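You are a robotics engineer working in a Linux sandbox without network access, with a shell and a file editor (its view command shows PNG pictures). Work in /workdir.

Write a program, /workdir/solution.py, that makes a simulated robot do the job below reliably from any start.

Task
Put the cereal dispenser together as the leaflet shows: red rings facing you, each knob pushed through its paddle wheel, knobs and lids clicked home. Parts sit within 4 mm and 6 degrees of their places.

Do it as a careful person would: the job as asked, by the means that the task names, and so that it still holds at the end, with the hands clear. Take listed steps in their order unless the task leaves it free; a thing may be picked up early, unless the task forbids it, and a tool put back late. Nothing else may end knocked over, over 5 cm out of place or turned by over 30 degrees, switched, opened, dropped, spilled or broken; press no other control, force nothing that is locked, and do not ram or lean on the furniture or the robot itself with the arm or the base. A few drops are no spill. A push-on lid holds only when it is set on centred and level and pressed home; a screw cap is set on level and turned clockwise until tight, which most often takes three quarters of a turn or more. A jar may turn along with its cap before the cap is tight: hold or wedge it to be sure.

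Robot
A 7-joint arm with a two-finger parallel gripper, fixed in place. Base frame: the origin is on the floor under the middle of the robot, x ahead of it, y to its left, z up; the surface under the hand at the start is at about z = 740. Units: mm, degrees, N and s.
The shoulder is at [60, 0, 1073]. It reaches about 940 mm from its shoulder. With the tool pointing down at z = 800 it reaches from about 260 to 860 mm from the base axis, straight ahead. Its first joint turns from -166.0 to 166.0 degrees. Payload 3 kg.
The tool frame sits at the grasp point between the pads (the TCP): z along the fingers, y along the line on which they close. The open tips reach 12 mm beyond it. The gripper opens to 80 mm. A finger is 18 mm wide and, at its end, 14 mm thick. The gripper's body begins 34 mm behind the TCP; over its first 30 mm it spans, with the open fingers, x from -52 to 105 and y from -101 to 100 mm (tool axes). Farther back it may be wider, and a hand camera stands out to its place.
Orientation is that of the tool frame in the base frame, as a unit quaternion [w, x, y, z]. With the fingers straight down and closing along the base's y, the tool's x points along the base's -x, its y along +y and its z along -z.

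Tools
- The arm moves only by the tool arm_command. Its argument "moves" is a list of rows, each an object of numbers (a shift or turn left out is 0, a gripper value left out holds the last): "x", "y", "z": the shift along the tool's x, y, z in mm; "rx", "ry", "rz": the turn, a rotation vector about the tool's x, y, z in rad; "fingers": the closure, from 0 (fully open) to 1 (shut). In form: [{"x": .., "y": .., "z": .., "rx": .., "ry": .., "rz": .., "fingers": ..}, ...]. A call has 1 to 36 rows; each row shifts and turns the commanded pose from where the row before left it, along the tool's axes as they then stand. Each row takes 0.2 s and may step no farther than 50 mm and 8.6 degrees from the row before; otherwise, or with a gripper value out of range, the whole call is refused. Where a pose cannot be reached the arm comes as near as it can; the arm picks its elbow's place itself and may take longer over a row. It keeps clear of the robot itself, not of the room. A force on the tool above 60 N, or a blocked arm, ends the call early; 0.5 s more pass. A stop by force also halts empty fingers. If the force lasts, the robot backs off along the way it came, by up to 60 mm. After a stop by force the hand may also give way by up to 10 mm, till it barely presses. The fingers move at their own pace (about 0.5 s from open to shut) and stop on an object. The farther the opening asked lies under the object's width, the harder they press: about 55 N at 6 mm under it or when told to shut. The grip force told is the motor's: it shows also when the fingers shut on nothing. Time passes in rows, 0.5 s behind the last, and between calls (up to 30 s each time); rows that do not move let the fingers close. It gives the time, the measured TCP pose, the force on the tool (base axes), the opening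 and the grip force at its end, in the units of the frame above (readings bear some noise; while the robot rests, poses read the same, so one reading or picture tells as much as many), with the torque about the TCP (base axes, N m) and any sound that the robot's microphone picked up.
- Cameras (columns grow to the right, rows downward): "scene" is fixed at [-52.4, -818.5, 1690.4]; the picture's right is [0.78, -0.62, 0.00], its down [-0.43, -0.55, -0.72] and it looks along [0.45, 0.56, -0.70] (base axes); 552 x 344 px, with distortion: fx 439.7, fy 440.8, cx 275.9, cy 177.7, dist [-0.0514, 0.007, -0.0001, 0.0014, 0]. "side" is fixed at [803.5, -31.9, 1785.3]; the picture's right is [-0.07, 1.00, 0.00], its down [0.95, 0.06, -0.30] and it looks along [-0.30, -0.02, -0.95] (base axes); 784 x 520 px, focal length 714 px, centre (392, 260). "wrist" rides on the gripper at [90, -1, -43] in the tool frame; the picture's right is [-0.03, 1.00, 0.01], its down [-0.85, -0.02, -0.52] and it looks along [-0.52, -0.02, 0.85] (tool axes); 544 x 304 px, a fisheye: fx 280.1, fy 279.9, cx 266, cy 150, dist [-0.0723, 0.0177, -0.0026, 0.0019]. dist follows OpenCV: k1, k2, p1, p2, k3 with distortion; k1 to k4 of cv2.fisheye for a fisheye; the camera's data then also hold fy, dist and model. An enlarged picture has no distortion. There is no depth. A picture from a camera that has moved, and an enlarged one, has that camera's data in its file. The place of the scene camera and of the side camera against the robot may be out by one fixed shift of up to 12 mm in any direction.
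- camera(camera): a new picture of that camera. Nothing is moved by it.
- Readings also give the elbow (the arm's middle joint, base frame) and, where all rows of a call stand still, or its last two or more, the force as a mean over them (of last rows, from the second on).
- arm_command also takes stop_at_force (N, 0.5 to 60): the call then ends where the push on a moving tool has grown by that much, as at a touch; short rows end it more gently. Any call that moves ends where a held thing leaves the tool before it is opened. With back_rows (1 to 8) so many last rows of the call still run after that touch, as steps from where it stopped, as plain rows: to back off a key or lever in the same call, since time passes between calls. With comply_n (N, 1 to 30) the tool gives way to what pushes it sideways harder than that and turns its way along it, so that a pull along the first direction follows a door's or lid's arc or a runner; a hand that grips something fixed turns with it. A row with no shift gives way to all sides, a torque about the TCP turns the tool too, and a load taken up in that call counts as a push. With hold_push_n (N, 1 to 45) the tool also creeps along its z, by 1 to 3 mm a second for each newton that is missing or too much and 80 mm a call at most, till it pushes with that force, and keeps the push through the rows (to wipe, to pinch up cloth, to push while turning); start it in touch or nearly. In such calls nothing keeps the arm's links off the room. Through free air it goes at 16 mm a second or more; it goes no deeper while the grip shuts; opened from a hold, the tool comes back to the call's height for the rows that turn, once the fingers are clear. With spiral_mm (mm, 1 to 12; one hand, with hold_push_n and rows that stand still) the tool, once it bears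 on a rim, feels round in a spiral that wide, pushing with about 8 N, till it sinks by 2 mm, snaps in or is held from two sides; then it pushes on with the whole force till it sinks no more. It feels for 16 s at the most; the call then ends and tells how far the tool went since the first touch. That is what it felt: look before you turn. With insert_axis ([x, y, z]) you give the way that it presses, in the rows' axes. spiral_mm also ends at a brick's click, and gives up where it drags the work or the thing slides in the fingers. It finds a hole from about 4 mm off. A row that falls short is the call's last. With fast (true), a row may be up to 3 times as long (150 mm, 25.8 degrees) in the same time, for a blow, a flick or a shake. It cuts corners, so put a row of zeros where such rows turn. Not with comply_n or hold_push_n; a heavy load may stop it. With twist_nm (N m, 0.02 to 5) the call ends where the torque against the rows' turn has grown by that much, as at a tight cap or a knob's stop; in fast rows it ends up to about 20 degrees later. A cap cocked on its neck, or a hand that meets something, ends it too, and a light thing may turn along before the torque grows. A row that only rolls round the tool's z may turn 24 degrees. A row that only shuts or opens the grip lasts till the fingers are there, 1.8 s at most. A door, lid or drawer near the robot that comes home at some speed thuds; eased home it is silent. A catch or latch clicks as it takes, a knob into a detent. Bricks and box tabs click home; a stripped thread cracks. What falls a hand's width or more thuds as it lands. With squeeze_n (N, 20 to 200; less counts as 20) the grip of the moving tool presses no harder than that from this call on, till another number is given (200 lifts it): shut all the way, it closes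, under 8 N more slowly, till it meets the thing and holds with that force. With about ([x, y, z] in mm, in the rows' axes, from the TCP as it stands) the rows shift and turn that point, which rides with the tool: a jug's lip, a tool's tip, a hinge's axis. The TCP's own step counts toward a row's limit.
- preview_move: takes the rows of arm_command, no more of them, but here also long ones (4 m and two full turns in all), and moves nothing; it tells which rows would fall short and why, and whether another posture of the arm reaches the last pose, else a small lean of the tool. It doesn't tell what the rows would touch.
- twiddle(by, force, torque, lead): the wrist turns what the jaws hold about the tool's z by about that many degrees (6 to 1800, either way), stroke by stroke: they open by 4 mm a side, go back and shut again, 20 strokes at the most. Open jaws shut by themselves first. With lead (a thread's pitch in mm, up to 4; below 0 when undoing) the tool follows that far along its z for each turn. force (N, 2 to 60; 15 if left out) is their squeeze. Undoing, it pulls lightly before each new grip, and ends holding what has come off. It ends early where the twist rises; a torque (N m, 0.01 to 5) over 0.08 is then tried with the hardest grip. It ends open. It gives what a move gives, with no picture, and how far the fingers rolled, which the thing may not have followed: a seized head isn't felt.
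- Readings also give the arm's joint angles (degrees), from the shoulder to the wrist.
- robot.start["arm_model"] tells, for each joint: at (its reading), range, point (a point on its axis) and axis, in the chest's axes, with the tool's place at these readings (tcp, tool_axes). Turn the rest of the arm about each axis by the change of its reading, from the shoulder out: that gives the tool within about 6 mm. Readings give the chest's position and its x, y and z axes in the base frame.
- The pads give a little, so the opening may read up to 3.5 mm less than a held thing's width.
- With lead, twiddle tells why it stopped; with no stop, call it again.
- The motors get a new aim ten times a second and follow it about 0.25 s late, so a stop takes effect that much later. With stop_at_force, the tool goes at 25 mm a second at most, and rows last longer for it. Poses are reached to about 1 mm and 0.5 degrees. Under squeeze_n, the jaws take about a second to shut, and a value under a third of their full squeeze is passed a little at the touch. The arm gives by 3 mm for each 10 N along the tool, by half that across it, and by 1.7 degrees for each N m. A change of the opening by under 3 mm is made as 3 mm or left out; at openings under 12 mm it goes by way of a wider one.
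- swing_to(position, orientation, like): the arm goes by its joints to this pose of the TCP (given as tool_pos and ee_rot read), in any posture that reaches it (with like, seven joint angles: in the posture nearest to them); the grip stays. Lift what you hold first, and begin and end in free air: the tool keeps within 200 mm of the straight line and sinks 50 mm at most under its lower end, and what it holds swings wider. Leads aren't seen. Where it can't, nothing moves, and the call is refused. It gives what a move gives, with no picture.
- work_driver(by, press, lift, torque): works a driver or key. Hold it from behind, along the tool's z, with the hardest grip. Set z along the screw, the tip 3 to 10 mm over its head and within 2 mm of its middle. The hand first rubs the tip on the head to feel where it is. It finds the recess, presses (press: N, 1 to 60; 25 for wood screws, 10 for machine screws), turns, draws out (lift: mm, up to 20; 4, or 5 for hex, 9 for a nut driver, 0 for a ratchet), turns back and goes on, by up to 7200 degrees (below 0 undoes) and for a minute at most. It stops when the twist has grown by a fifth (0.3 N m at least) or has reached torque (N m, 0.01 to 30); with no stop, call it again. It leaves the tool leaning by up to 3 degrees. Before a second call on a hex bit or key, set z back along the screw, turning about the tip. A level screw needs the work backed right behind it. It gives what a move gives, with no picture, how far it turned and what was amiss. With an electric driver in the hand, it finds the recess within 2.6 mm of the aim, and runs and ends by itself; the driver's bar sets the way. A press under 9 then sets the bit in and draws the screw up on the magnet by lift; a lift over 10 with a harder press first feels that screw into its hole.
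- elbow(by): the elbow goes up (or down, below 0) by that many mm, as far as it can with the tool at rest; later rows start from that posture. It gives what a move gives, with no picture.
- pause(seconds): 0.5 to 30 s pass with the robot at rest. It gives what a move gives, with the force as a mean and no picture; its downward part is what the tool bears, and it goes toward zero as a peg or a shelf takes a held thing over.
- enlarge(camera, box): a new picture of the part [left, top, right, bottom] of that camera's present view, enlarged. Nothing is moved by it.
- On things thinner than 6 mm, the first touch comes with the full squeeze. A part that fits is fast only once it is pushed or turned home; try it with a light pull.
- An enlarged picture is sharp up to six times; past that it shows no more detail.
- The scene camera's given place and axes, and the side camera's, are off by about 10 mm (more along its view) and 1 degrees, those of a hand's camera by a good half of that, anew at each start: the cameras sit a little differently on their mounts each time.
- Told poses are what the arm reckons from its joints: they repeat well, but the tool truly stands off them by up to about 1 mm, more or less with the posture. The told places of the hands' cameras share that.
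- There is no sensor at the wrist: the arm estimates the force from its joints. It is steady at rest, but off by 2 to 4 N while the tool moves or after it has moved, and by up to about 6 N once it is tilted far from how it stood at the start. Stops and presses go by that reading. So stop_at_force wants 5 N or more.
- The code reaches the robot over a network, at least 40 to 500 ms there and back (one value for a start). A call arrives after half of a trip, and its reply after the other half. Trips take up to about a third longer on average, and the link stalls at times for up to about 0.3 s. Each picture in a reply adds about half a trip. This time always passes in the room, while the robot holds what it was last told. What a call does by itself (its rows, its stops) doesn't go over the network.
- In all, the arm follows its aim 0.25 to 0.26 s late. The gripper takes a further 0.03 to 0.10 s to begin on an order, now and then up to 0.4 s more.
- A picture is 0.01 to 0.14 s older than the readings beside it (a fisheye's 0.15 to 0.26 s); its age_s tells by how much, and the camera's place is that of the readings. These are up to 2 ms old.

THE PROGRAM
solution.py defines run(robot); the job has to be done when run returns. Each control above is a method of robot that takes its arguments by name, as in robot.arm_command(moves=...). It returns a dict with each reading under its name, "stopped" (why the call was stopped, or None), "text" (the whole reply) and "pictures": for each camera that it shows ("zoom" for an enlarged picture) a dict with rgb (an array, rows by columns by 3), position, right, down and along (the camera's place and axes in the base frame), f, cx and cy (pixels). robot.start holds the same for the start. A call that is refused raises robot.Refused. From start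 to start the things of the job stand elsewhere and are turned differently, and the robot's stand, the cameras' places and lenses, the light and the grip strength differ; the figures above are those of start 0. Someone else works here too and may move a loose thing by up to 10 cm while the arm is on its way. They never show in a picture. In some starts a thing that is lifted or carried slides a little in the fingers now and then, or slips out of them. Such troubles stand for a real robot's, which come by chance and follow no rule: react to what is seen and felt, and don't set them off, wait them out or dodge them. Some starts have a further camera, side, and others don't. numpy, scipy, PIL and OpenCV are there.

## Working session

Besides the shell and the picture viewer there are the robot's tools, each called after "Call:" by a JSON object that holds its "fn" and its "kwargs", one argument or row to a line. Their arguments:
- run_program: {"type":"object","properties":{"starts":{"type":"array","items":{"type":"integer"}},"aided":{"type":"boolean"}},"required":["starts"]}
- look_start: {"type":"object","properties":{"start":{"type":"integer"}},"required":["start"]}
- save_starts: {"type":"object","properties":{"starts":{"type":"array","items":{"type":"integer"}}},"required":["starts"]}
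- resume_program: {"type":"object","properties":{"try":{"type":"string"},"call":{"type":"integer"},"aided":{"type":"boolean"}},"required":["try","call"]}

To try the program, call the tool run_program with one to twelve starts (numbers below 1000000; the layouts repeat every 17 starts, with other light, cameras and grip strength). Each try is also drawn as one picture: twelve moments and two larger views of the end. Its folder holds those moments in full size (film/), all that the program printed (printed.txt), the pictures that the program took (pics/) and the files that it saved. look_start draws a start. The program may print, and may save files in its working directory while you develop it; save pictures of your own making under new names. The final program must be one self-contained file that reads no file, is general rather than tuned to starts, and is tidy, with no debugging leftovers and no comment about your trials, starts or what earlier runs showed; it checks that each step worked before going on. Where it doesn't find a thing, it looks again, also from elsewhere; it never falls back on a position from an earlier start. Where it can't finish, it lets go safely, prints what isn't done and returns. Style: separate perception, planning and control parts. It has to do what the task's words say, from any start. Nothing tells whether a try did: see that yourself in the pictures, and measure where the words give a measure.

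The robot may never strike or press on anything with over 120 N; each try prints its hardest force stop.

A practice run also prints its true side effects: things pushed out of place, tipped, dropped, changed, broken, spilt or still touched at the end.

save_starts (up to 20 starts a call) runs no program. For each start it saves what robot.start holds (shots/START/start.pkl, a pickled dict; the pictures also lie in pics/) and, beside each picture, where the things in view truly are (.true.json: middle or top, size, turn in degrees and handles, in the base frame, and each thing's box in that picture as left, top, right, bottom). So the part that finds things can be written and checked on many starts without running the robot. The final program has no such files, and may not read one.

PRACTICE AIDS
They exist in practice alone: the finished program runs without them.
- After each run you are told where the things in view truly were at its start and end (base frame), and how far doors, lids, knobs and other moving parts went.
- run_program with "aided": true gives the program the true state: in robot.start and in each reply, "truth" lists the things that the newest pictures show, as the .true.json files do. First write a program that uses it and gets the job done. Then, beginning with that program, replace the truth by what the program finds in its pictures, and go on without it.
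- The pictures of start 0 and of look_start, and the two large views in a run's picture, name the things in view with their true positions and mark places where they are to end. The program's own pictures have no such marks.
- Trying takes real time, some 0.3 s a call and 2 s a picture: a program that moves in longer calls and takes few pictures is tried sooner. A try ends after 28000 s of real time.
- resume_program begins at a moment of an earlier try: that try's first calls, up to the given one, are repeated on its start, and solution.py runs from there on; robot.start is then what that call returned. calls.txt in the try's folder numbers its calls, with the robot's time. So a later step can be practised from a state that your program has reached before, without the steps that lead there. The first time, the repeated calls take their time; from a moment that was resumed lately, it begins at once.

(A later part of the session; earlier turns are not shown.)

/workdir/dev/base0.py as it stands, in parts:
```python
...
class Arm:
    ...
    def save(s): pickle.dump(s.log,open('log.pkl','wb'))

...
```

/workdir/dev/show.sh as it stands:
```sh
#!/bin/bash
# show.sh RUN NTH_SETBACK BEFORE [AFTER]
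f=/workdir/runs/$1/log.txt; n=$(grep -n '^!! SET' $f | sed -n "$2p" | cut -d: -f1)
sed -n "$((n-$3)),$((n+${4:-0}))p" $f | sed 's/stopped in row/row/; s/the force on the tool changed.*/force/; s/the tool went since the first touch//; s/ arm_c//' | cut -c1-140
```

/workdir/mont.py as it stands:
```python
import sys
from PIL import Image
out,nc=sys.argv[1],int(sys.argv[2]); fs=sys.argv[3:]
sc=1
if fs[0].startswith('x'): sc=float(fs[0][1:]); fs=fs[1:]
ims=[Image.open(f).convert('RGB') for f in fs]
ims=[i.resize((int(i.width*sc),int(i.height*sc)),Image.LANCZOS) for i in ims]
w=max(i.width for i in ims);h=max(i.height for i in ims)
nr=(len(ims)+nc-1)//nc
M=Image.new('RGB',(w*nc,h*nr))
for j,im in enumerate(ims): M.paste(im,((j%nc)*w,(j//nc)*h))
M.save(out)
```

```bash
cd /workdir && sed -n 156,176p runs/063_start210/log.txt | cut -c1-130; python3 mont.py /tmp/m.png 3 x0.8 runs/063_start210/o05{0,1,2}.jpg; for f in runs/05[7-9]*/log.txt runs/06[123]*/log.txt; do awk '/^== crumb/{k=1} /^== chute/{k=0} k&&/pick\/back_off|set_in.*comp3/{for(i=1;i<=NF;i++) if($i=="w") printf "%s ", $(i+1)} END{printf "| "}' $f; done
```

```text
  235 t375 fetch/pick arm_c stop8 [482.5, -81.4, 750.6] F [0.6, 1.6, -1.6] w 22.8  
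  236 t376 fetch/pick arm_c  [482.4, -81.9, 750.6] F [-0.7, 2.3, -0.1] w 2.8  
  237 t378 pick/back_off arm_c  [482.3, -81.7, 794.7] F [1.9, -0.1, -6.4] w 3.8  
  238 t379 travel/swing swing  [522.5, -71.9, 901.3] F [1.3, -0.4, -6.7] w 5.2  
  239 t380 fit_tray/sight pause  [523.0, -72.2, 901.4] F [1.5, -1.1, -6.9] w 5.2  
    o51 stand sup 0.58 [0.3 0.2 0.2 0.  0.  0.1] at [700.8  -6.  736. ] -8.9
  241 t385 fit_tray/creep arm_c stop8 [526.6, -73.0, 800.7] F [0.9, 1.3, -5.8] w 5.2  
  242 t389 fit_tray/creep arm_c stop8 [595.5, -83.8, 800.9] F [-0.8, -0.5, -3.5] w 7.7  
  243 t390 fit_tray/set_in arm_c  [595.9, -83.3, 799.4] F [-1.4, 0.3, -3.0] w 7.7  
  244 t393 fit_tray/set_in arm_c stop12 comp3 [595.9, -83.3, 767.7] F [-3.4, 1.3, 4.8] w 8.0  
  245 t395 fit_tray/release arm_c  [594.6, -83.6, 768.0] F [1.2, -1.3, -0.8] w 22.4  
  246 t396 install/fit_tray arm_c  [581.7, -80.3, 794.5] F [1.0, 1.1, -3.9] w 22.4  
  247 t397 install/fit_tray arm_c  [581.8, -80.3, 794.4] F [1.3, 0.9, -3.8] w 80.1  
  248 t399 install/fit_tray arm_c  [561.4, 16.4, 793.8] F [2.7, 1.9, -1.6] w 80.1  
  249 t400 fit_tray/creep arm_c stop8 [561.9, 15.5, 769.6] F [0.5, 0.7, -3.8] w 80.1  
  250 t402 install/fit_tray arm_c stop7 [578.4, 13.3, 770.2] F [0.7, -0.2, -0.5] w 80.1  stopped in row 6: the force on the tool c
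  251 t403 install/fit_tray arm_c  [601.0, 9.7, 789.0] F [1.4, -0.1, -3.1] w 80.1  
  252 t405 install/back_off arm_c  [586.5, 11.3, 826.5] F [0.1, 0.7, -3.1] w 80.1  
  253 t406 travel/swing swing  [587.7, 11.7, 872.6] F [0.5, 0.6, -2.2] w 80.1  
  254 t407 install arm_c  [587.6, 11.4, 872.8] F [0.5, -0.4, -1.1] w 80.1  
    o52 crumb tray sup 0.29 [-0.7  2.1 -1.5  0.4  1.7 -1. ] at [691.2  -2.4 749.4] -9.8
3.1 3.1 | 3.1 3.1 | 2.6 2.6 | 2.3 2.3 | 2.7 2.7 | 2.5 2.5 | 2.2 2.2 | 3.0 3.0 | 2.8 2.8 | 2.3 2.3 | 3.1 3.1 | 2.9 2.9 | 2.9 2.9 | 2.6 2.6 | 3.0 3.0 | 2.4 2.4 | 3.2 3.2 | 2.6 2.6 | 2.7 2.7 | 2.8 2.8 | 2.7 2.7 | 2.6 2.6 | 2.8 2.8 | 2.4 2.4 | 2.4 2.4 2.4 | 3.1 3.1 | 2.4 2.4 | 2.6 2.6 | 3.1 3.1 | 2.9 2.9 | 2.4 2.4 | 2.4 2.6 | 2.7 2.7 | 2.4 2.4 | 2.9 2.9 | 2.0 2.0 | 2.7 2.7 | 2.9 2.9 | 2.4 2.4 | 2.5 2.5 | 2.4 2.4 | 2.9 2.9 | 2.2 2.2 | 2.5 2.5 | 3.0 3.0 | 2.8 2.8 | 2.2 2.2 | 2.9 2.9 | 2.9 2.9 | 2.7 2.7 | 2.7 2.7 | 4.9 3.8 8.0 | 2.8 2.8 | 2.4 2.4 | 1.6 1.6 | 2.8 2.8 | 2.5 2.5 | 2.1 2.1 | 2.9 2.9 | 2.5 2.5 | 2.4 2.4 | 3.1 3.1 | 
```

View /tmp/m.png

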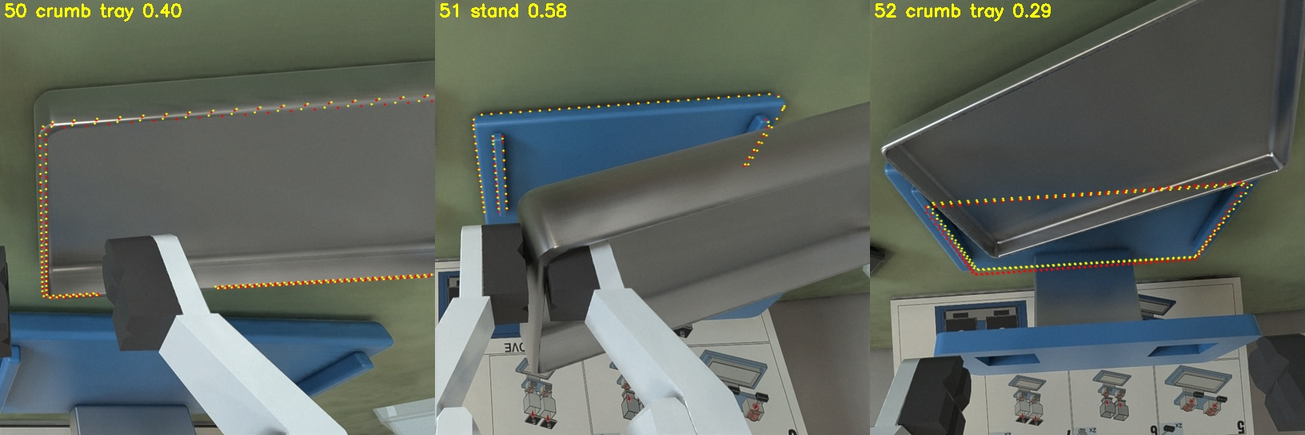

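```bash
cd /workdir && for f in runs/05[25-9]*/log.txt runs/06[123]*/log.txt; do grep -B1 -m1 "^== chute" $f | awk '/crumb tray sup/{print $5}'; done | sort -n | head -20 | tr '\n' ' '; echo; dev/show.sh 063_start217 2 5 0; grep -n "hopper sup\|id hopper\|^!!" runs/063_start217/log.txt | awk -F: '$1>'$(grep -n "hopper slipped" runs/063_start217/log.txt | cut -d: -f1) | grep -B1 "True\|^[0-9]*:!!" | grep -v "^--\|False" | cut -c1-110 | head -20;  dev/show.sh 063_start218 1 4 0; dev/show.sh 063_start218 3 5 0; dev/show.sh 063_start220 2 6 0; grep -n "hopper sup\|id hopper\|^!!" runs/063_start220/log.txt | awk -F: '$1>'$(grep -n "hopper slipped" runs/063_start220/log.txt | cut -d: -f1) | grep -B1 "True\|^[0-9]*:!!" | grep -v "^--\|False" | cut -c1-110 | head
```

```text
0.29 0.39 0.42 0.42 0.43 0.44 0.44 0.46 0.46 0.46 0.47 0.47 0.47 0.47 0.48 0.48 0.48 0.48 0.48 0.48 
  541 t904 fetch/pick stop8 [679.0, 452.8, 854.5] F [-0.4, 1.2, 1.7] w 17.0  
  542 t905 fetch/pick  [679.1, 452.9, 854.6] F [-0.4, 0.6, 1.2] w 2.9  
  543 t906 pick/back_off  [678.7, 452.4, 899.5] F [0.3, 1.9, -3.1] w 2.9  
  544 t908 bring/travel  [673.6, 386.3, 898.7] F [0.1, 2.2, -1.7] w 2.9  
  545 t911 travel/swing swing  [669.6, 280.0, 1030.8] F [-0.4, -0.3, 2.4] w 0.0  heard: thud | stopped: the held thing left the tool; the co
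!! SETBACK swing/check_hold the hopper slipped out of the fingers
585:!! SETBACK take_stock/find_parts not found: hopper
687:    o178 hopper sup 0.48 [ 0. -0.  0. -0.  0.  0.] at [552.4 -30.  797. ] 98.9
688:   id hopper True lie 1 lean 2 floor 18
691:    o180 hopper sup 0.43 [ 0. -0.  0. -0. -0. -0.] at [554.2 -17.1 796.7] 99.3
692:   id hopper True lie 1 lean 2 floor 18
694:!! SETBACK install/fetch the hopper cannot be reached
795:    o206 hopper sup 0.48 [ 0. -0.  0. -0. -0. -0.] at [553.  -30.1 795.6] 112.8
796:   id hopper True lie 1 lean 2 floor 17
799:    o208 hopper sup 0.45 [ 0.  0.  0. -0. -0. -0.] at [555.1 -16.8 795.5] 113.3
800:   id hopper True lie 1 lean 2 floor 17
802:!! SETBACK install/fetch the hopper cannot be reached
951:!! SETBACK take_stock/find_parts not found: hopper
  133 t249 turn_stand/put_down pause  [784.7, 71.6, 901.1] F [-1.7, 0.4, -14.8] w 71.3  
    o24 stand* sup 0.66 [-0.2  0.2 -0.3 -0.1 -0.2  0.1] at [779.2  69.8 799. ] 16.8
    o25 stand* sup 0.66 [-0.1  0.1 -0.3 -0.1 -0.2  0.1] at [779.2  69.8 799. ] 16.8
  135 t252 put_down/creep stop8 [784.8, 71.6, 874.7] F [1.2, 2.3, 1.3] w 71.1  row 7: force
!! SETBACK put_down/creep the arm was stopped on its way
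  475 t854 hover/travel stop12 [714.6, 431.8, 933.6] F [0.8, 2.4, 4.0] w 80.0  
    o115 hopper sup 0.69 [-0.2 -0.2 -0.2  0.   0.  -0. ] at [749.5 450.8 737.2] 28.8
  479 t858 fetch/pick  [714.7, 431.6, 933.8] F [1.0, 2.5, 3.9] w 17.2  
  480 t861 pick/creep stop8 [715.0, 431.5, 888.8] F [1.5, 1.2, 1.2] w 17.2  
    o116 hopper sup 0.16 [ 4.4  2.6 -0.1  0.   0.  -2.2] at [752.1 455.2 737.1] 26.5
!! SETBACK pick/sight the hopper is not where it was
  422 t766 pick/creep stop8 [649.1, 107.8, 907.1] F [-0.6, -0.5, 0.8] w 17.1  
    o94 hopper sup 0.48 [-0.1 -0.2 -0.   0.   0.  -0.1] at [654.6 151.9 740.8] -6.8
  425 t772 fetch/pick stop8 [649.3, 107.4, 866.7] F [-1.2, -0.2, 1.6] w 17.1  
  426 t773 fetch/pick  [649.3, 107.4, 867.0] F [-1.0, -0.4, 1.9] w 3.1  
  427 t775 pick/back_off  [649.2, 108.0, 911.7] F [0.0, -1.1, -1.3] w 3.1  
  428 t777 bring/travel  [648.9, 107.3, 1061.8] F [0.0, -0.9, 0.2] w 0.0  heard: thud | row 5: the held thing left the tool; the commanded p
!! SETBACK travel/check_hold the hopper slipped out of the fingers
352:    o97 hopper sup 0.46 [ 0. -0.  0.  0.  0.  0.] at [703.8 284.8 740.4] 66.7
353:   id hopper True lie 0 lean 0 floor -0
402:    o111 hopper sup 0.39 [ 0.  0.  0.  0.  0. -0.] at [542.9 -10.4 805.2] -98.0
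403:   id hopper True lie 1 lean 0 floor 18
406:    o113 hopper sup 0.38 [ 0. -0.  0.  0.  0. -0.] at [ 519.7 -171.6  806. ] 81.8
407:   id hopper True lie 1 lean 0 floor 19
437:    o121 hopper sup 0.42 [-1.1  0.1  0.9  0.1  0.5  0.1] at [ 556.  -179.8  901.2] -7.9
439:!! SETBACK install/fetch the hopper cannot be reached
591:!! SETBACK take_stock/find_parts not found: hopper
732:    o192 hopper sup 0.52 [-0. -0.  0.  0.  0.  0.] at [ 505.2 -110.9  813.8] 10.9
```

```bash
cd /workdir && python3 - <<'EOF'
from PIL import Image
o=Image.new('RGB',(1280,1200))
for i,n in enumerate((217,218,220)):
    o.paste(Image.open(f'runs/063_start{n}/film.png').crop((0,600,1280,1000)),(0,400*i))
o.save('/tmp/m.png')
EOF
```

```text
(no output)
```

View /tmp/m.png

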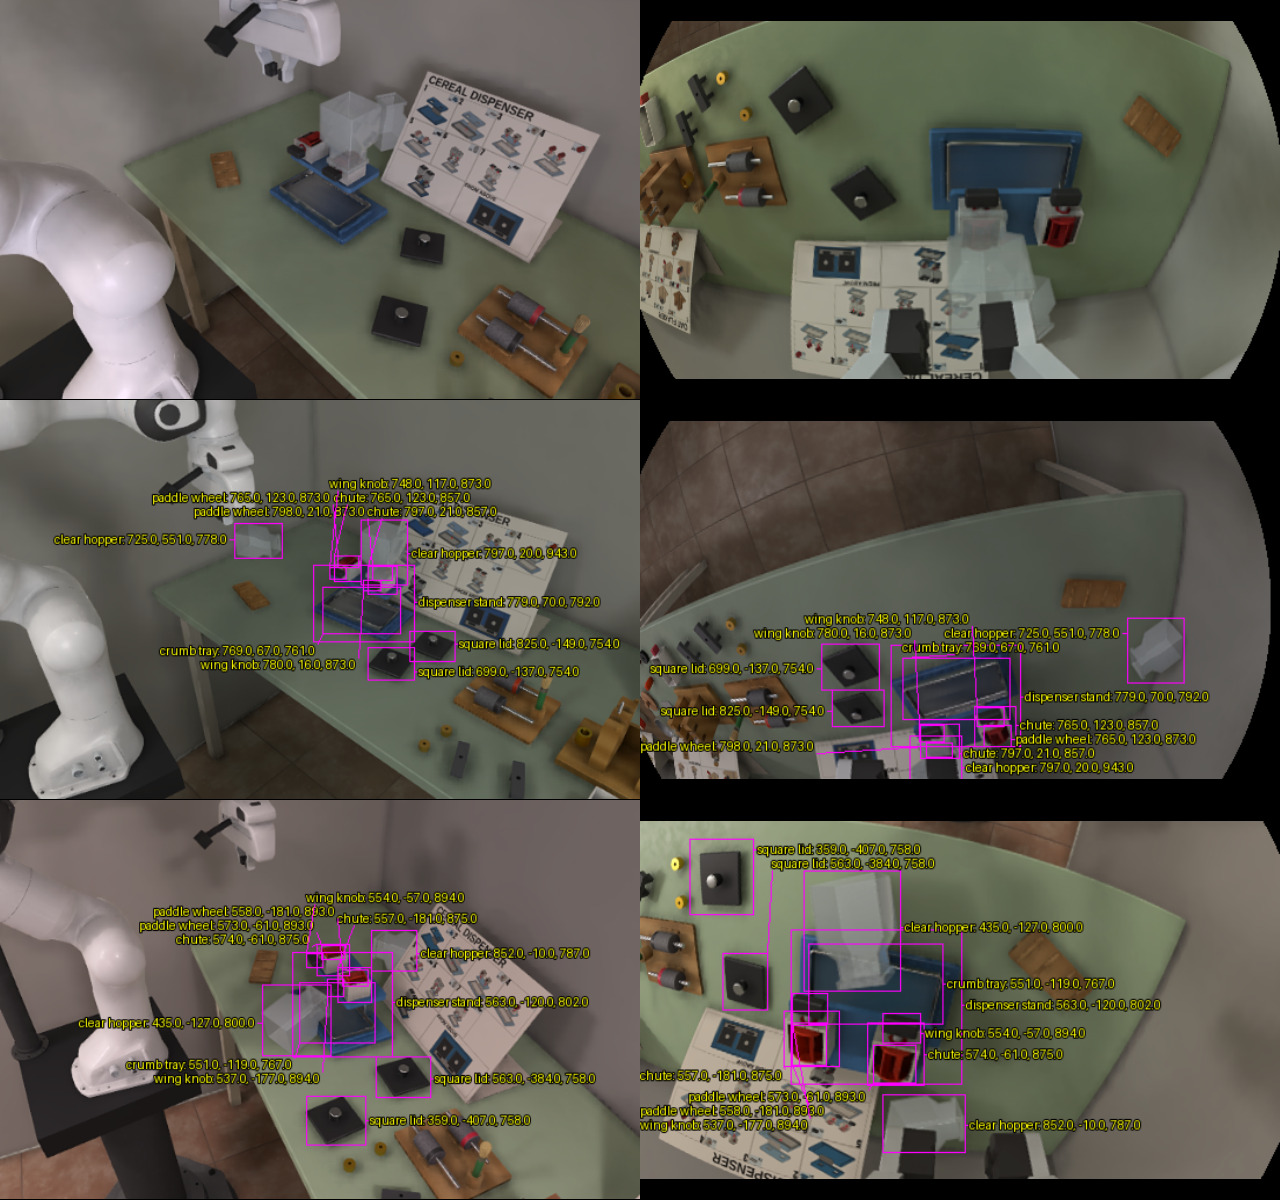

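```bash
cd /workdir && wc -l src/*.py && cat src/m_job.py
```

```text
    93 src/a_geometry.py
   101 src/b_shape.py
   274 src/c_parts.py
    89 src/d_picture.py
    88 src/e_fit.py
   113 src/f_search.py
   209 src/g_vision.py
    74 src/h_kinematics.py
   346 src/i_planner.py
    89 src/k_arm.py
   251 src/l_handler.py
   287 src/m_job.py
  2014 total
# ======================================================================================================
# The job
# ======================================================================================================

PATIENCE = 7  # setbacks at one step after which the job is given up


class Job:
    def __init__(self, robot):
        self.arm, self.scene = Arm(robot), Scene()
        self.vision = Vision(robot, self.arm, self.scene)
        self.planner = Planner(robot.start, self.scene, self.vision)
        self.handler = Handler(self.arm, self.scene, self.vision, self.planner)
        self.troubles = Setback, robot.Refused
        self.stand = None

    # ------------------------------------------------------------------------------------------ finding

    def survey(self, spots, yaw=0.0):
        """Whole pictures of these spots on the table."""
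        self.arm.set_fingers(14)
        return [self.vision.snap() for x, y in spots if self.handler.look_at(np.array([x, y, self.scene.table]), yaw)]

    def survey_along_wall(self):
        """Whole pictures from close to the wall, from where a pale part beside it shows against the table."""
        wall = self.scene.wall
        spots = carry(wall, [(inv(wall)[0, 3] + ahead, -150, 0) for ahead in (520, 700, 880)])
        return [self.vision.snap() for spot in spots if self.handler.look_at(spot, heading(wall) - bearing(spot))]

    def find_stand(self):
        for reach in (520, 640, 420):
            pictures = self.survey([(reach, y) for y in (-180, 60, 300)])
            of_fingers = [self.vision.snap_fingers()]
            self.arm.set_fingers(60)
            of_fingers.append(self.vision.snap_fingers())
            self.arm.set_fingers(80)
            stand = Part(STAND, plan_matches(self.vision.views(pictures), STAND, STAND.lies[0], self.scene, 1)[0][1], 0)
            for yaw, slant, height in ((-55, 40, 290), (0, 42, 330), (75, 30, 320), (170, 22, 350)):
                if self.handler.look_at(carry(stand.pose, (0, 0, 58)), yaw, slant, height):
                    pictures.append(self.vision.snap_part(stand))
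            if self.vision.calibrate(stand, pictures, of_fingers):
                self.stand = stand
                self.scene.parts.append(stand)
                self.scene.bound([carry(stand.pose, circle(450, 0))])
                return
        raise Setback("the stand was not found")

    def find_stand_again(self):
        self.arm.set_fingers(80)
        if not any(self.handler.look_at(self.scene.middle(self.stand), yaw, 35) and self.vision.track_stand(self.stand)
                   for yaw in (0, 50, -50)):
            raise Setback("the stand was not found")

    def find_parts(self):
        """Looks for the loose parts where they were last, then searches the table until none is missing."""
        scene = self.scene
        known = [part for part in scene.parts if part.side is None]
        scene.parts = [part for part in scene.parts if part.side is not None]
        last_seen = [part.pose[:2, 3] for part in known if not self.adopt(replace(part))]
        spots = np.array([(150, 380), (0, 320), (-170, 300), (-170, 0), (-170, -260), (0, -240)])
        for yaw, wider in ((0, 1.0), (30, 1.3), (-30, 0.7)):
            if not scene.missing():
                break
            pictures = self.survey([*last_seen, *self.stand.pose[:2, 3] + wider * spots], yaw)
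            if len(scene.parts) == 1:
                scene.wall = table_end(self.vision.views(pictures), self.stand.pose[:3, 3])
            elif HOPPER in scene.missing():
                pictures += self.survey_along_wall()
            for kind in sorted(scene.missing(), key=lambda kind: -np.ptp(kind.bulk[:, 2])):
                for part in self.vision.candidates(kind, pictures, fallen=bool(known or yaw))[:5]:
                    self.adopt(part)
        scene.note_layout()
        if scene.missing():
            raise Setback("not found: " + ", ".join(kind.name for kind in scene.missing()))

    def adopt(self, part):
        """Adds a thing to the known parts if a closer look shows that it is a missing one. Tells whether it did."""
        scene = self.scene
        wanted = part.kind in scene.missing() and scene.may_hold(part.kind, scene.middle(part))
        if wanted and self.confirm(part) and scene.may_hold(part.kind, scene.middle(part)):
            scene.parts.append(part)
        return part in scene.parts

    def confirm(self, part, again=True):
        """Looks at a loose part from two sides, and round a standing chute until its ring shows.

        If the part turns out to lie well off the middle of the pictures, they are taken again.
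        """
        middle, top = self.scene.middle(part), self.scene.top(part) - self.scene.table
        looks = (self.vision.snap_part(part, 1.3) for yaw in (-55, 15, 100, -125, 170)
                 if self.handler.look_at(middle, yaw, 30, max(340, top + 220)))
        pictures = list(islice(looks, 2))
        if not (pictures and self.vision.identify(part, pictures)):
            return False
        if again and norm(self.scene.middle(part) - middle) > 30:
            return self.confirm(part, again=False)
        if part.kind is CHUTE and lean(part.pose) < 45:
            return self.vision.face_ring(part, chain(pictures, looks))
        return True

    # ------------------------------------------------------------------------------------------ the steps

    def turn_stand(self):
        """Turns the stand's front toward the robot, above its neighbours and clear of what is behind it."""
        handler, stand = self.handler, self.stand
        plan = self.planner.plan_fitting([stand], stand.pose @ turn("z", 180))
        handler.expect(plan, "the stand cannot be reached")
        handler.pick(stand, plan[1])
        aloft = handler.origin @ shift(110, 0, 60)
        for yaw in (0, 180):
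            handler.travel(aloft @ turn("z", yaw) @ inv(self.scene.in_hand))
        handler.put_down(handler.origin @ turn("z", 180))
        self.find_stand_again()

    def fit_tray(self, side, turned):
        """Sets the tray between the rails, half way in, and slides it home with the open fingers."""
        arm, handler, scene, stand = self.arm, self.handler, self.scene, self.stand
        handler.travel(stand.pose @ shift(-130, 0, 150) @ turned @ handler.grip.tool)
        handler.sight(stand)
        goal = scene.seat(TRAY, side) @ shift(-50 * scene.scale) @ turned
        back = pose(-70 * stand.pose[:3, 0])
        handler.creep(shift(z=34) @ back @ goal @ inv(scene.in_hand))
        handler.creep(shift(z=34) @ goal @ inv(scene.in_hand))
        handler.expect(handler.set_in(goal, 7), "the crumb tray does not go between the rails")
        handler.release()
        handler.expect(arm.come_free(pose(30 * UP - 15 * stand.pose[:3, 0]) @ arm.aim), "the fingers caught the tray")
        arm.set_fingers(80)
        pusher = stand.pose @ hand((-64 * scene.scale - 11, 0, 16 * scene.scale + 19), 0, 20)
        handler.go(shift(z=25) @ back @ pusher)
        handler.creep(back @ pusher)
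        arm.move(pose(2 * stand.pose[:3, 0]) @ pusher, pace=4, stop_at_force=7)
        handler.go(pose(-30 * stand.pose[:3, 0] + 20 * UP) @ pusher)

    def fit_chute(self, side, turned):
        self.handler.lower(self.handler.bring(side, turned), 20)
        self.handler.release()

    def fit_wheel(self, side, turned):
        """A wheel that is let go high up may wedge, so it is evened down with a finger on each end."""
        arm, handler, scene = self.arm, self.handler, self.scene
        goal, drop = handler.bring(side, turned), handler.grip.drop
        aside = 0.025 * (goal @ handler.grip.tool - goal)[:2, 3]  # the free end, which could tip it, gets more play
        handler.lower(shift(*aside, drop) @ goal, 37 - drop)
        handler.go(shift(z=1) @ arm.aim)
        handler.release()
        if drop > 10:
            handler.back_off()
            arm.set_fingers(32 * scene.scale)
            pusher = scene.seat(WHEEL, side) @ hand((0, 0, 22.5 * scene.scale + 9), 90)
            handler.hover(pusher)
            arm.move(pusher, pace=3, stop_at_force=8)

    def fit_knob(self, side, turned):
        """The height of the tip is the least certain, so a knob that does not go in is tried higher and lower."""
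        arm, handler, scene = self.arm, self.handler, self.scene
        goal = handler.bring(side, turned)
        ahead, length = goal[:3, 0], 50.4 * scene.scale
        handler.go(goal @ shift(-length - 20, 0, 45) @ inv(scene.in_hand))
        for rise in (0.5, 3, -2):
            handler.hold_at(goal @ shift(-length - 12, 0, rise))
            outside = arm.aim
            if went_in := handler.slide_in(ahead, length + 12):
                handler.press_home(ahead, [11])
                handler.tap_home(ahead)
            if arm.clicked:
                handler.release()
                return
            handler.go(pose((outside[:3, 3] - arm.aim[:3, 3]) @ ahead * ahead) @ arm.aim, pace=4)
            handler.expect(not went_in, "the knob does not click home")
        raise Setback("the knob does not go through its wheel")

    def fit_hopper(self, side, turned):
        self.handler.lower(self.handler.bring(side, turned), 8)
        self.handler.release()

    def fit_lid(self, side, turned):
        handler = self.handler
        handler.lower(shift(z=2) @ handler.bring(side, turned), 7)
        handler.press_home(-UP, (20, 35, 50))
        handler.expect(self.arm.clicked, "the lid does not click home")
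        handler.release()

    def rearrange(self, part, seat):
        """Turns a fallen part over, or moves it or a neighbour aside. Tells whether there was a way to."""
        handler, planner = self.handler, self.planner
        on_handle = part.kind is LID and lean(part.pose) > 90
        on_wing = part.kind is KNOB and abs(lean(part.pose) - 90) < 25
        stroke = planner.plan_tipping(part) if on_handle else planner.plan_toppling(part) if on_wing else None
        if not (stroke or on_handle) and (move := planner.plan_making_room(part, seat)):
            (part, grip, turned), spot = move
            handler.pick(part, grip)
            handler.put_down(spot @ turned)
        elif stroke := stroke or planner.plan_dragging(part):
            handler.poke(part, stroke)
        else:
            return False
        self.arm.set_fingers(80)
        handler.expect(self.confirm(part), f"the {part.kind.name} is not where it was put")
        return True

    def fetch(self, kind, seat):
        """Takes up a part for that seat, and gives how it will be turned there. What is out of reach is sought anew."""
        loose = self.scene.of_kind(kind, [None])
        for _ in range(10):
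            with suppress(OutOfReach):
                if plan := self.planner.plan_fitting(loose, seat):
                    self.handler.pick(*plan[:2])
                    return plan[2]
                if not any(self.rearrange(part, seat) for part in loose):
                    break
        self.scene.parts = [part for part in self.scene.parts if part not in loose]
        raise Setback(f"the {kind.name} cannot be reached")

    def sits(self, part):
        """Looks from up to three sides whether a part is in its seat."""
        middle, height = self.scene.middle(part), self.scene.top(part) - self.scene.table + 220
        return any(self.handler.look_at(middle, yaw, 20, height) and self.vision.is_seated(part)
                   for yaw in (0, 60, -60))

    def install(self, kind, side):
        handler, scene = self.handler, self.scene
        clicks = kind in (KNOB, LID)
        for part, spin in product(scene.of_kind(kind, [None]), kind.spins[:1] if kind is CHUTE else kind.spins):
            if not clicks and max(gap(part.pose @ spin, scene.seat(kind, side))) < 3:
                part.pose, part.side = scene.seat(kind, side), side
                return
        turned = self.fetch(kind, scene.seat(kind, side) @ shift(-50 * (kind is TRAY)))
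        part = scene.held
        {TRAY: self.fit_tray, CHUTE: self.fit_chute, WHEEL: self.fit_wheel, KNOB: self.fit_knob,
         HOPPER: self.fit_hopper, LID: self.fit_lid}[kind](side, turned)
        part.pose, part.side = scene.seat(kind, side), side
        handler.back_off()
        handler.hover(self.arm.aim)
        self.arm.set_fingers(80)
        if not (clicks or self.vision.is_seated(part) or self.sits(part)):
            part.side = None
            raise Setback(f"the {kind.name} is not in its place")

    # ------------------------------------------------------------------------------------------ the whole

    def still_to_do(self):
        sides = {STAND: [0], TRAY: [0], KNOB: [1, -1], LID: [1, -1]}
        return [(kind, side) for kind in KINDS for side in sides.get(kind, [-1, 1])
                if not self.scene.of_kind(kind, [side])]

    def take_stock(self):
        """Finds the stand and the parts. A hopper that is no longer on its chute counts as loose again."""
        self.find_stand_again() if self.stand else self.find_stand()
        for hopper in self.scene.of_kind(HOPPER, [-1, 1]):
            if not self.scene.of_kind(LID, [hopper.side]) and not self.sits(hopper):
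                hopper.side = None
        self.find_parts()

    def assemble(self):
        """Takes the leaflet's steps. After a setback it empties the hand, looks at everything again and goes on."""
        setbacks = Counter()
        while self.still_to_do() and max(setbacks.values(), default=0) < PATIENCE:
            try:
                if setbacks:
                    self.handler.empty_hand()
                self.take_stock()
                if self.stand.pose[:2, 0] @ self.stand.pose[:2, 3] < 0:
                    self.turn_stand()
                for kind, side in self.still_to_do():
                    self.install(kind, side)
            except self.troubles as trouble:
                print(f"Setback: {trouble}.")
                setbacks[len(self.still_to_do())] += 1

    def finish(self):
        """Lets go, takes the hand clear of the work, and tells what is not done."""
        with suppress(*self.troubles):
            self.handler.empty_hand()
        with suppress(*self.troubles):
            if self.scene.held:
                self.handler.set_down_here()
            self.handler.travel(hand((380, 0, self.scene.table + 430)))
        left = [kind.name + ("", " (left)", " (right)")[side] for kind, side in self.still_to_do()]
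        print("Not done: " + ", ".join(left) + "." if left else "The dispenser is put together.")


def run(robot):
    job = Job(robot)
    try:
        job.assemble()
    finally:
        job.finish()
```

```bash
cd /workdir && cat src/l_handler.py src/k_arm.py
```

```text
class Handler:
    """Takes the hand along planned routes and handles parts, checking each move by sight and touch."""

    def __init__(self, arm, scene, vision, planner):
        self.arm, self.scene, self.vision, self.planner = arm, scene, vision, planner
        self.grip = None  # by which the held part was taken
        self.origin = None  # where it stood

    def go(self, target, pace=30.0, **options):
        """A straight move through free air."""
        if max(gap(self.arm.aim, target)) > 0.05:
            self.expect(self.arm.move(target, pace, **options), "the arm was stopped on its way")

    def creep(self, target):
        """A straight move close to the work, which a touch ends."""
        self.go(target, pace=5, stop_at_force=8)

    def back_off(self):
        """Lifts the held part, or draws the empty fingers back. A folded arm that meets its base leans away from it."""
        arm = self.arm
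        target = shift(z=HOVER) @ arm.aim if self.scene.held else arm.aim @ BACK
        arrived = arm.move(target, pace=15)
        if gap(arm.pose, target)[0] > 8 and arm.joints[3] > 160:
            pivot = upright(arm.aim[:3, 3], bearing(arm.aim[:3, 3]))
            arm.move(pivot @ turn("y", 25) @ inv(pivot) @ arm.aim, pace=4)
            arrived = arm.move(shift(z=HOVER) @ arm.aim, pace=15)
        self.expect(arrived, "the arm was stopped on its way")

    def swing(self, target, joints):
        """A move by the joints through free air; in short stages if the arm finds no way in one."""
        arm = self.arm
        try:
            self.expect(arm.swing(target, joints), "the arm was stopped on its way")
        except arm.robot.Refused:
            for stage in sweep(arm.joints, joints, 20)[1:]:
                with suppress(arm.robot.Refused):
                    self.expect(arm.swing(self.planner.kinematics.forward(stage)[0], stage), "the arm was stopped")
            self.go(target)

    def travel(self, target):
        """Goes up, across and down. Straight moves may wind the elbow aside, so the swing is checked from there."""
        arm, planner = self.arm, self.planner
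        for _ in range(12):
            first, before, after, last = planner.route(arm.aim, arm.joints, target, arm.opening)
            winds_on = abs(arm.joints[2]) > 20 and before[0] is not arm.aim
            if winds_on and (way := planner.unwinding(arm.aim, arm.joints, arm.opening)):
                self.swing(*way)
            else:
                self.go(first[0])
                self.go(before[0])
            if planner.can_swing(arm.joints, after[1], arm.opening, 16):
                break
        else:
            raise Setback("there is no free way for the arm")
        self.swing(*after)
        self.go(last[0], stop_at_force=12)
        self.go(target, stop_at_force=12)

    def hover(self, tool, height=HOVER):
        raised, _ = self.planner.above(tool, height)
        self.expect(raised is not None, "the arm does not reach there")
        self.travel(raised)

    def look_at(self, point, yaw=0.0, slant=24.0, height=SURVEY_HEIGHT):
        """Points the camera at a place, turned by yaw from looking outward. Tells whether it could."""
        view = self.planner.viewpoint(point, bearing(point) + yaw, slant, height)
        if view is not None:
            self.travel(view)
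        return view is not None

    def check_hold(self):
        scene, part = self.scene, self.scene.held
        if part and self.arm.opening < self.grip.width / 2:
            part.pose = self.arm.pose @ scene.in_hand
            scene.held = scene.in_hand = None
            scene.let_fall(part)
            raise Setback(f"the {part.kind.name} slipped out of the fingers")

    def expect(self, condition, otherwise):
        self.check_hold()
        if not condition:
            raise Setback(otherwise)

    def check_reach(self, tool, approach):
        """Asks the arm whether it gets down to the pose and up again. If not, that pose is not planned again."""
        if not self.arm.reaches([approach, tool, shift(z=HOVER) @ tool]):
            self.planner.barred.append(tool)
            raise OutOfReach("the arm does not reach there")

    def sight(self, part):
        seen = self.vision.track_held() if part is self.scene.held else self.vision.track(part, FINE)
        self.expect(seen, f"the {part.kind.name} is not where it was")

    def pick(self, part, grip):
        arm, scene = self.arm, self.scene
        self.planner.tried.append(part.pose @ grip.tool)
        arm.set_fingers(80)
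        self.hover(part.pose @ grip.tool @ BACK)
        self.sight(part)
        self.check_reach(part.pose @ grip.tool, part.pose @ grip.tool @ BACK)
        arm.set_fingers(grip.opening)
        self.creep(part.pose @ grip.tool @ BACK)
        self.sight(part)
        arm.move(part.pose @ grip.tool, pace=3, stop_at_force=8)
        short = step_between(arm.pose, part.pose @ grip.tool)[:3]
        self.grip, self.origin, arm.clicked = grip, part.pose, False
        least, most = max(grip.width / 2, 0.96 * grip.width - 3.5), 1.04 * grip.width + 1.6
        if not (norm(short) < 4 and arm.set_fingers(0) and least < arm.opening < most):
            raise Setback(f"the fingers missed the {part.kind.name}")
        scene.held, scene.in_hand = part, pose(short * (1, 0, 1)) @ inv(grip.tool)
        self.back_off()

    def poke(self, part, stroke):
        """Takes the fingers through a stroke against the part, unless they meet something firm."""
        arm, before = self.arm, part.pose
        self.planner.tried.append(stroke.tools[0])
        arm.set_fingers(80)
        self.hover(stroke.tools[0] @ BACK)
        self.sight(part)
        tools = [part.pose @ inv(before) @ tool for tool in stroke.tools]
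        self.check_reach(tools[0], tools[0] @ BACK)
        arm.set_fingers(stroke.opening)
        self.creep(tools[0] @ BACK)
        all(arm.move(tool, pace=2.5, stop_at_force=18) for tool in tools)
        if stroke.drag is not None:
            arm.move(pose(stroke.drag) @ arm.aim, pace=3, hold_push_n=7)
        part.pose = stroke.outcome
        self.back_off()

    def bring(self, side, turned):
        """Carries the held part over its seat and looks at the part that takes it. Gives the pose of the seat."""
        scene, part = self.scene, self.scene.held
        host, tool = scene.host(part.kind, side), scene.seat(part.kind, side) @ turned @ inv(scene.in_hand)
        self.travel(self.planner.view_past_load(host, tool, self.arm.opening))
        self.sight(host)
        self.sight(part)
        return scene.seat(part.kind, side) @ turned

    def hold_at(self, place):
        """Takes the held part to that pose, and makes sure by sight that it is there."""
        scene = self.scene
        self.creep(place @ inv(scene.in_hand))
        self.sight(scene.held)
        self.creep(place @ inv(scene.in_hand))

    def lower(self, goal, depth):
        """Lines the held part up over a seat of that depth and sets it in; anew if it catches on the rim."""
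        arm, scene = self.arm, self.scene
        height = (arm.aim @ scene.in_hand)[2, 3] - goal[2, 3]
        self.creep(shift(z=max(height, depth + 25)) @ goal @ inv(scene.in_hand))
        for _ in range(3):
            self.hold_at(shift(z=depth + 8) @ goal)
            lined_up = arm.aim
            if self.set_in(goal, 3.5):
                return
            self.go(shift(z=lined_up[2, 3] - arm.aim[2, 3]) @ arm.aim, pace=5)
        raise Setback(f"the {scene.held.kind.name} does not go into its seat")

    def set_in(self, goal, tolerance):
        """Takes the held part down to its seat, giving way to the rim. Tells whether it got there.

        If it stops short, it feels for the seat. A look then tells whether the part went in or gave in the fingers.
        """
        arm, scene, kind, tool = self.arm, self.scene, self.scene.held.kind, goal @ inv(self.scene.in_hand)
        lag = 0.6 * (arm.aim[:2, 3] - arm.pose[:2, 3])  # the share of the arm's error that lasts through a move
        self.go(shift(*lag, -2) @ arm.aim)
        arm.move(shift(*lag, 0 if self.grip.drop else -2.5) @ tool, pace=3, stop_at_force=12, comply_n=3)
        self.check_hold()
        if arm.pose[2, 3] > tool[2, 3] + tolerance:
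            arm.feel_in(-UP, 12)
            self.check_hold()
        elif not self.grip.drop:
            return True
        self.vision.track_held()
        heights = (scene.bulk(kind, arm.pose @ scene.in_hand) - scene.bulk(kind, goal))[:, 2]
        return arm.clicked or heights.mean() < tolerance and heights.max() < tolerance + 2

    def slide_in(self, direction, depth):
        """Pushes the held part that far along the direction, too lightly to shift the work. Tells whether it went."""
        arm, end = self.arm, self.arm.aim[:3, 3] @ direction + depth
        for _ in range(2):
            arm.move(pose((end - arm.pose[:3, 3] @ direction) * direction) @ arm.aim, pace=2, stop_at_force=6)
            self.check_hold()
            if arm.pose[:3, 3] @ direction > end - 6:
                return True
        return False

    def press_home(self, direction, forces):
        """Pushes the held part along the direction, harder each time, until it clicks."""
        arm = self.arm
        for force in forces:
            if not arm.clicked:
                arm.move(pose((3 + 0.45 * (force + arm.force @ direction)) * direction) @ arm.aim, pace=2,
                         stop_at_force=max(6, force + arm.force @ direction))
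                self.check_hold()
        arm.move(arm.pose, pace=4)

    def tap_home(self, direction):
        """Pushes briskly, so that work which slides under a slow push is backed by its own mass."""
        arm = self.arm
        for run_up, beyond in ((12, 5), (20, 8), (25, 10)):
            if not arm.clicked:
                touching = arm.aim
                self.go(pose(-run_up * direction) @ touching, pace=4)
                arm.move(pose(beyond * direction) @ touching, pace=45)
                self.check_hold()
                arm.move(arm.pose, pace=4)

    def release(self):
        scene = self.scene
        scene.held.pose = self.arm.pose @ scene.in_hand
        scene.held = scene.in_hand = None
        self.arm.set_fingers(self.grip.opening)

    def put_down(self, goal):
        """Sets the held part on the table. A hand that is still over that place goes straight down."""
        arm, scene, part, planned = self.arm, self.scene, self.scene.held, goal @ self.grip.tool
        self.planner.tried.append(planned)
        if max(gap(arm.aim, shift(z=arm.aim[2, 3] - planned[2, 3]) @ planned)) > 5:
            self.hover(planned, 60)
        if goal is not self.origin:
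            self.check_reach(planned, shift(z=30) @ planned)
        self.vision.track_held()
        tool = goal @ inv(scene.in_hand)
        self.creep(shift(z=30) @ tool)
        arm.move(shift(z=-6) @ tool, pace=3, stop_at_force=8 + max(0, -arm.force[2]))
        self.check_hold()
        self.release()
        part.pose = goal
        self.back_off()

    def set_down_here(self):
        """Lowers the held part onto whatever is under it, and lets go."""
        arm = self.arm
        arm.move(shift(z=self.scene.table - arm.aim[2, 3]) @ arm.aim, pace=5, stop_at_force=8 + max(0, -arm.force[2]))
        self.release()
        self.back_off()

    def empty_hand(self):
        """Puts back what the hand holds, and takes it up from the work."""
        if not self.scene.held and self.grip and self.arm.opening < self.grip.opening - 3:
            self.arm.set_fingers(self.grip.opening)
        with suppress(Setback):
            self.back_off()
        if self.scene.held:
            self.put_down(self.origin)
        raised, _ = self.planner.above(self.arm.aim, max(0, self.scene.table + 260 - self.arm.aim[2, 3]))
        if raised is not None:
            self.arm.move(raised, pace=15)


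# ======================================================================================================
# Control
# ======================================================================================================

class Setback(Exception):
    """A step did not go as planned."""


class OutOfReach(Setback):
    """The arm cannot do what was planned; nothing has been touched."""


def rows_between(start, end, pace):
    """The rows of a straight move, by pace mm a row."""
    step = step_between(start, end)
    count = max(1, int(np.ceil(max(norm(step[:3]) / pace, norm(step[3:]) / min(8.0, pace)))))
    rows = []
    for done in range(count):
        way = nudge(step * done / count)[:3, :3].T @ step[:3]
        row = np.r_[way, np.radians(step[3:])] / count
        rows.append(dict(zip(("x", "y", "z", "rx", "ry", "rz"), row.tolist())))
    return rows


class Arm:
    """Moves the tool to poses in the base frame. It tracks the commanded pose, from which rows are counted."""

    def __init__(self, robot):
        self.robot = robot
        self.clicked = False  # whether something has clicked home since the last part was taken up
        self._note(robot.start)
        self.aim = self.pose.copy()

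    def _note(self, reply):
        axes = Rotation.from_quat(np.roll(reply["ee_rot"], -1)).as_matrix()
        self.pose = pose(reply["tool_pos"], axes)
        self.joints = np.array(reply["joint angles"])
        self.force = np.array(reply["contact_force"])
        self.opening = reply["width"]
        self.clicked |= any(sound in reply["text"] for sound in ("snap", "click"))
        self.rested = False
        return not reply["stopped"]

    def reaches(self, stops):
        """Whether straight moves through these poses are within reach. Nothing is moved."""
        rows = [row for leg in zip([self.aim, *stops], stops) for row in rows_between(*leg, 15)]
        return "fall short" not in self.robot.preview_move(moves=rows)["text"]

    def move(self, target, pace=30.0, **options):
        """Goes straight to the pose, by pace mm a row. Tells whether it got there without being stopped."""
        rows = rows_between(self.aim, target, pace)
        arrived = all(self._note(self.robot.arm_command(moves=rows[first:first + 36], **options))
                      for first in range(0, len(rows), 36))
        distance, angle = gap(self.pose, target)
        on_course = arrived and distance < 3 + 0.6 * norm(self.force) and angle < 5
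        self.aim = target.copy() if on_course and "comply_n" not in options else self.pose.copy()
        return arrived and distance < 15 + 0.5 * norm(self.force)

    def come_free(self, target):
        """Leaves a contact, in which the arm gave way by an unknown amount, and counts on from where it ends."""
        arrived = self.move(target)
        self.aim = self.pose.copy()
        return arrived

    def swing(self, target, joints):
        """Goes to the pose by the joints, into the given posture."""
        quaternion = np.roll(Rotation.from_matrix(target[:3, :3]).as_quat(), 1)
        arrived = self._note(self.robot.swing_to(position=target[:3, 3].tolist(), orientation=quaternion.tolist(),
                                                 like=joints.tolist()))
        self.aim = target.copy() if arrived else self.pose.copy()
        return arrived

    def feel_in(self, direction, force):
        """Feels for a seat in a spiral while pushing along the direction."""
        axis = (self.aim[:3, :3].T @ direction).tolist()
        self._note(self.robot.arm_command(moves=[{"z": 0}] * 4, hold_push_n=force, spiral_mm=4, insert_axis=axis))
        self.aim = self.pose.copy()

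    def set_fingers(self, opening):
        """Opens or shuts the fingers. Tells whether that went without being stopped."""
        return self._note(self.robot.arm_command(moves=[{"fingers": float(np.clip(1 - opening / 80, 0, 1))}]))

    def rest(self):
        """Lets the arm settle, so that pictures and forces are those of the pose that it tells."""
        if not self.rested:
            self._note(self.robot.pause(seconds=0.5))
            self.rested = True
```

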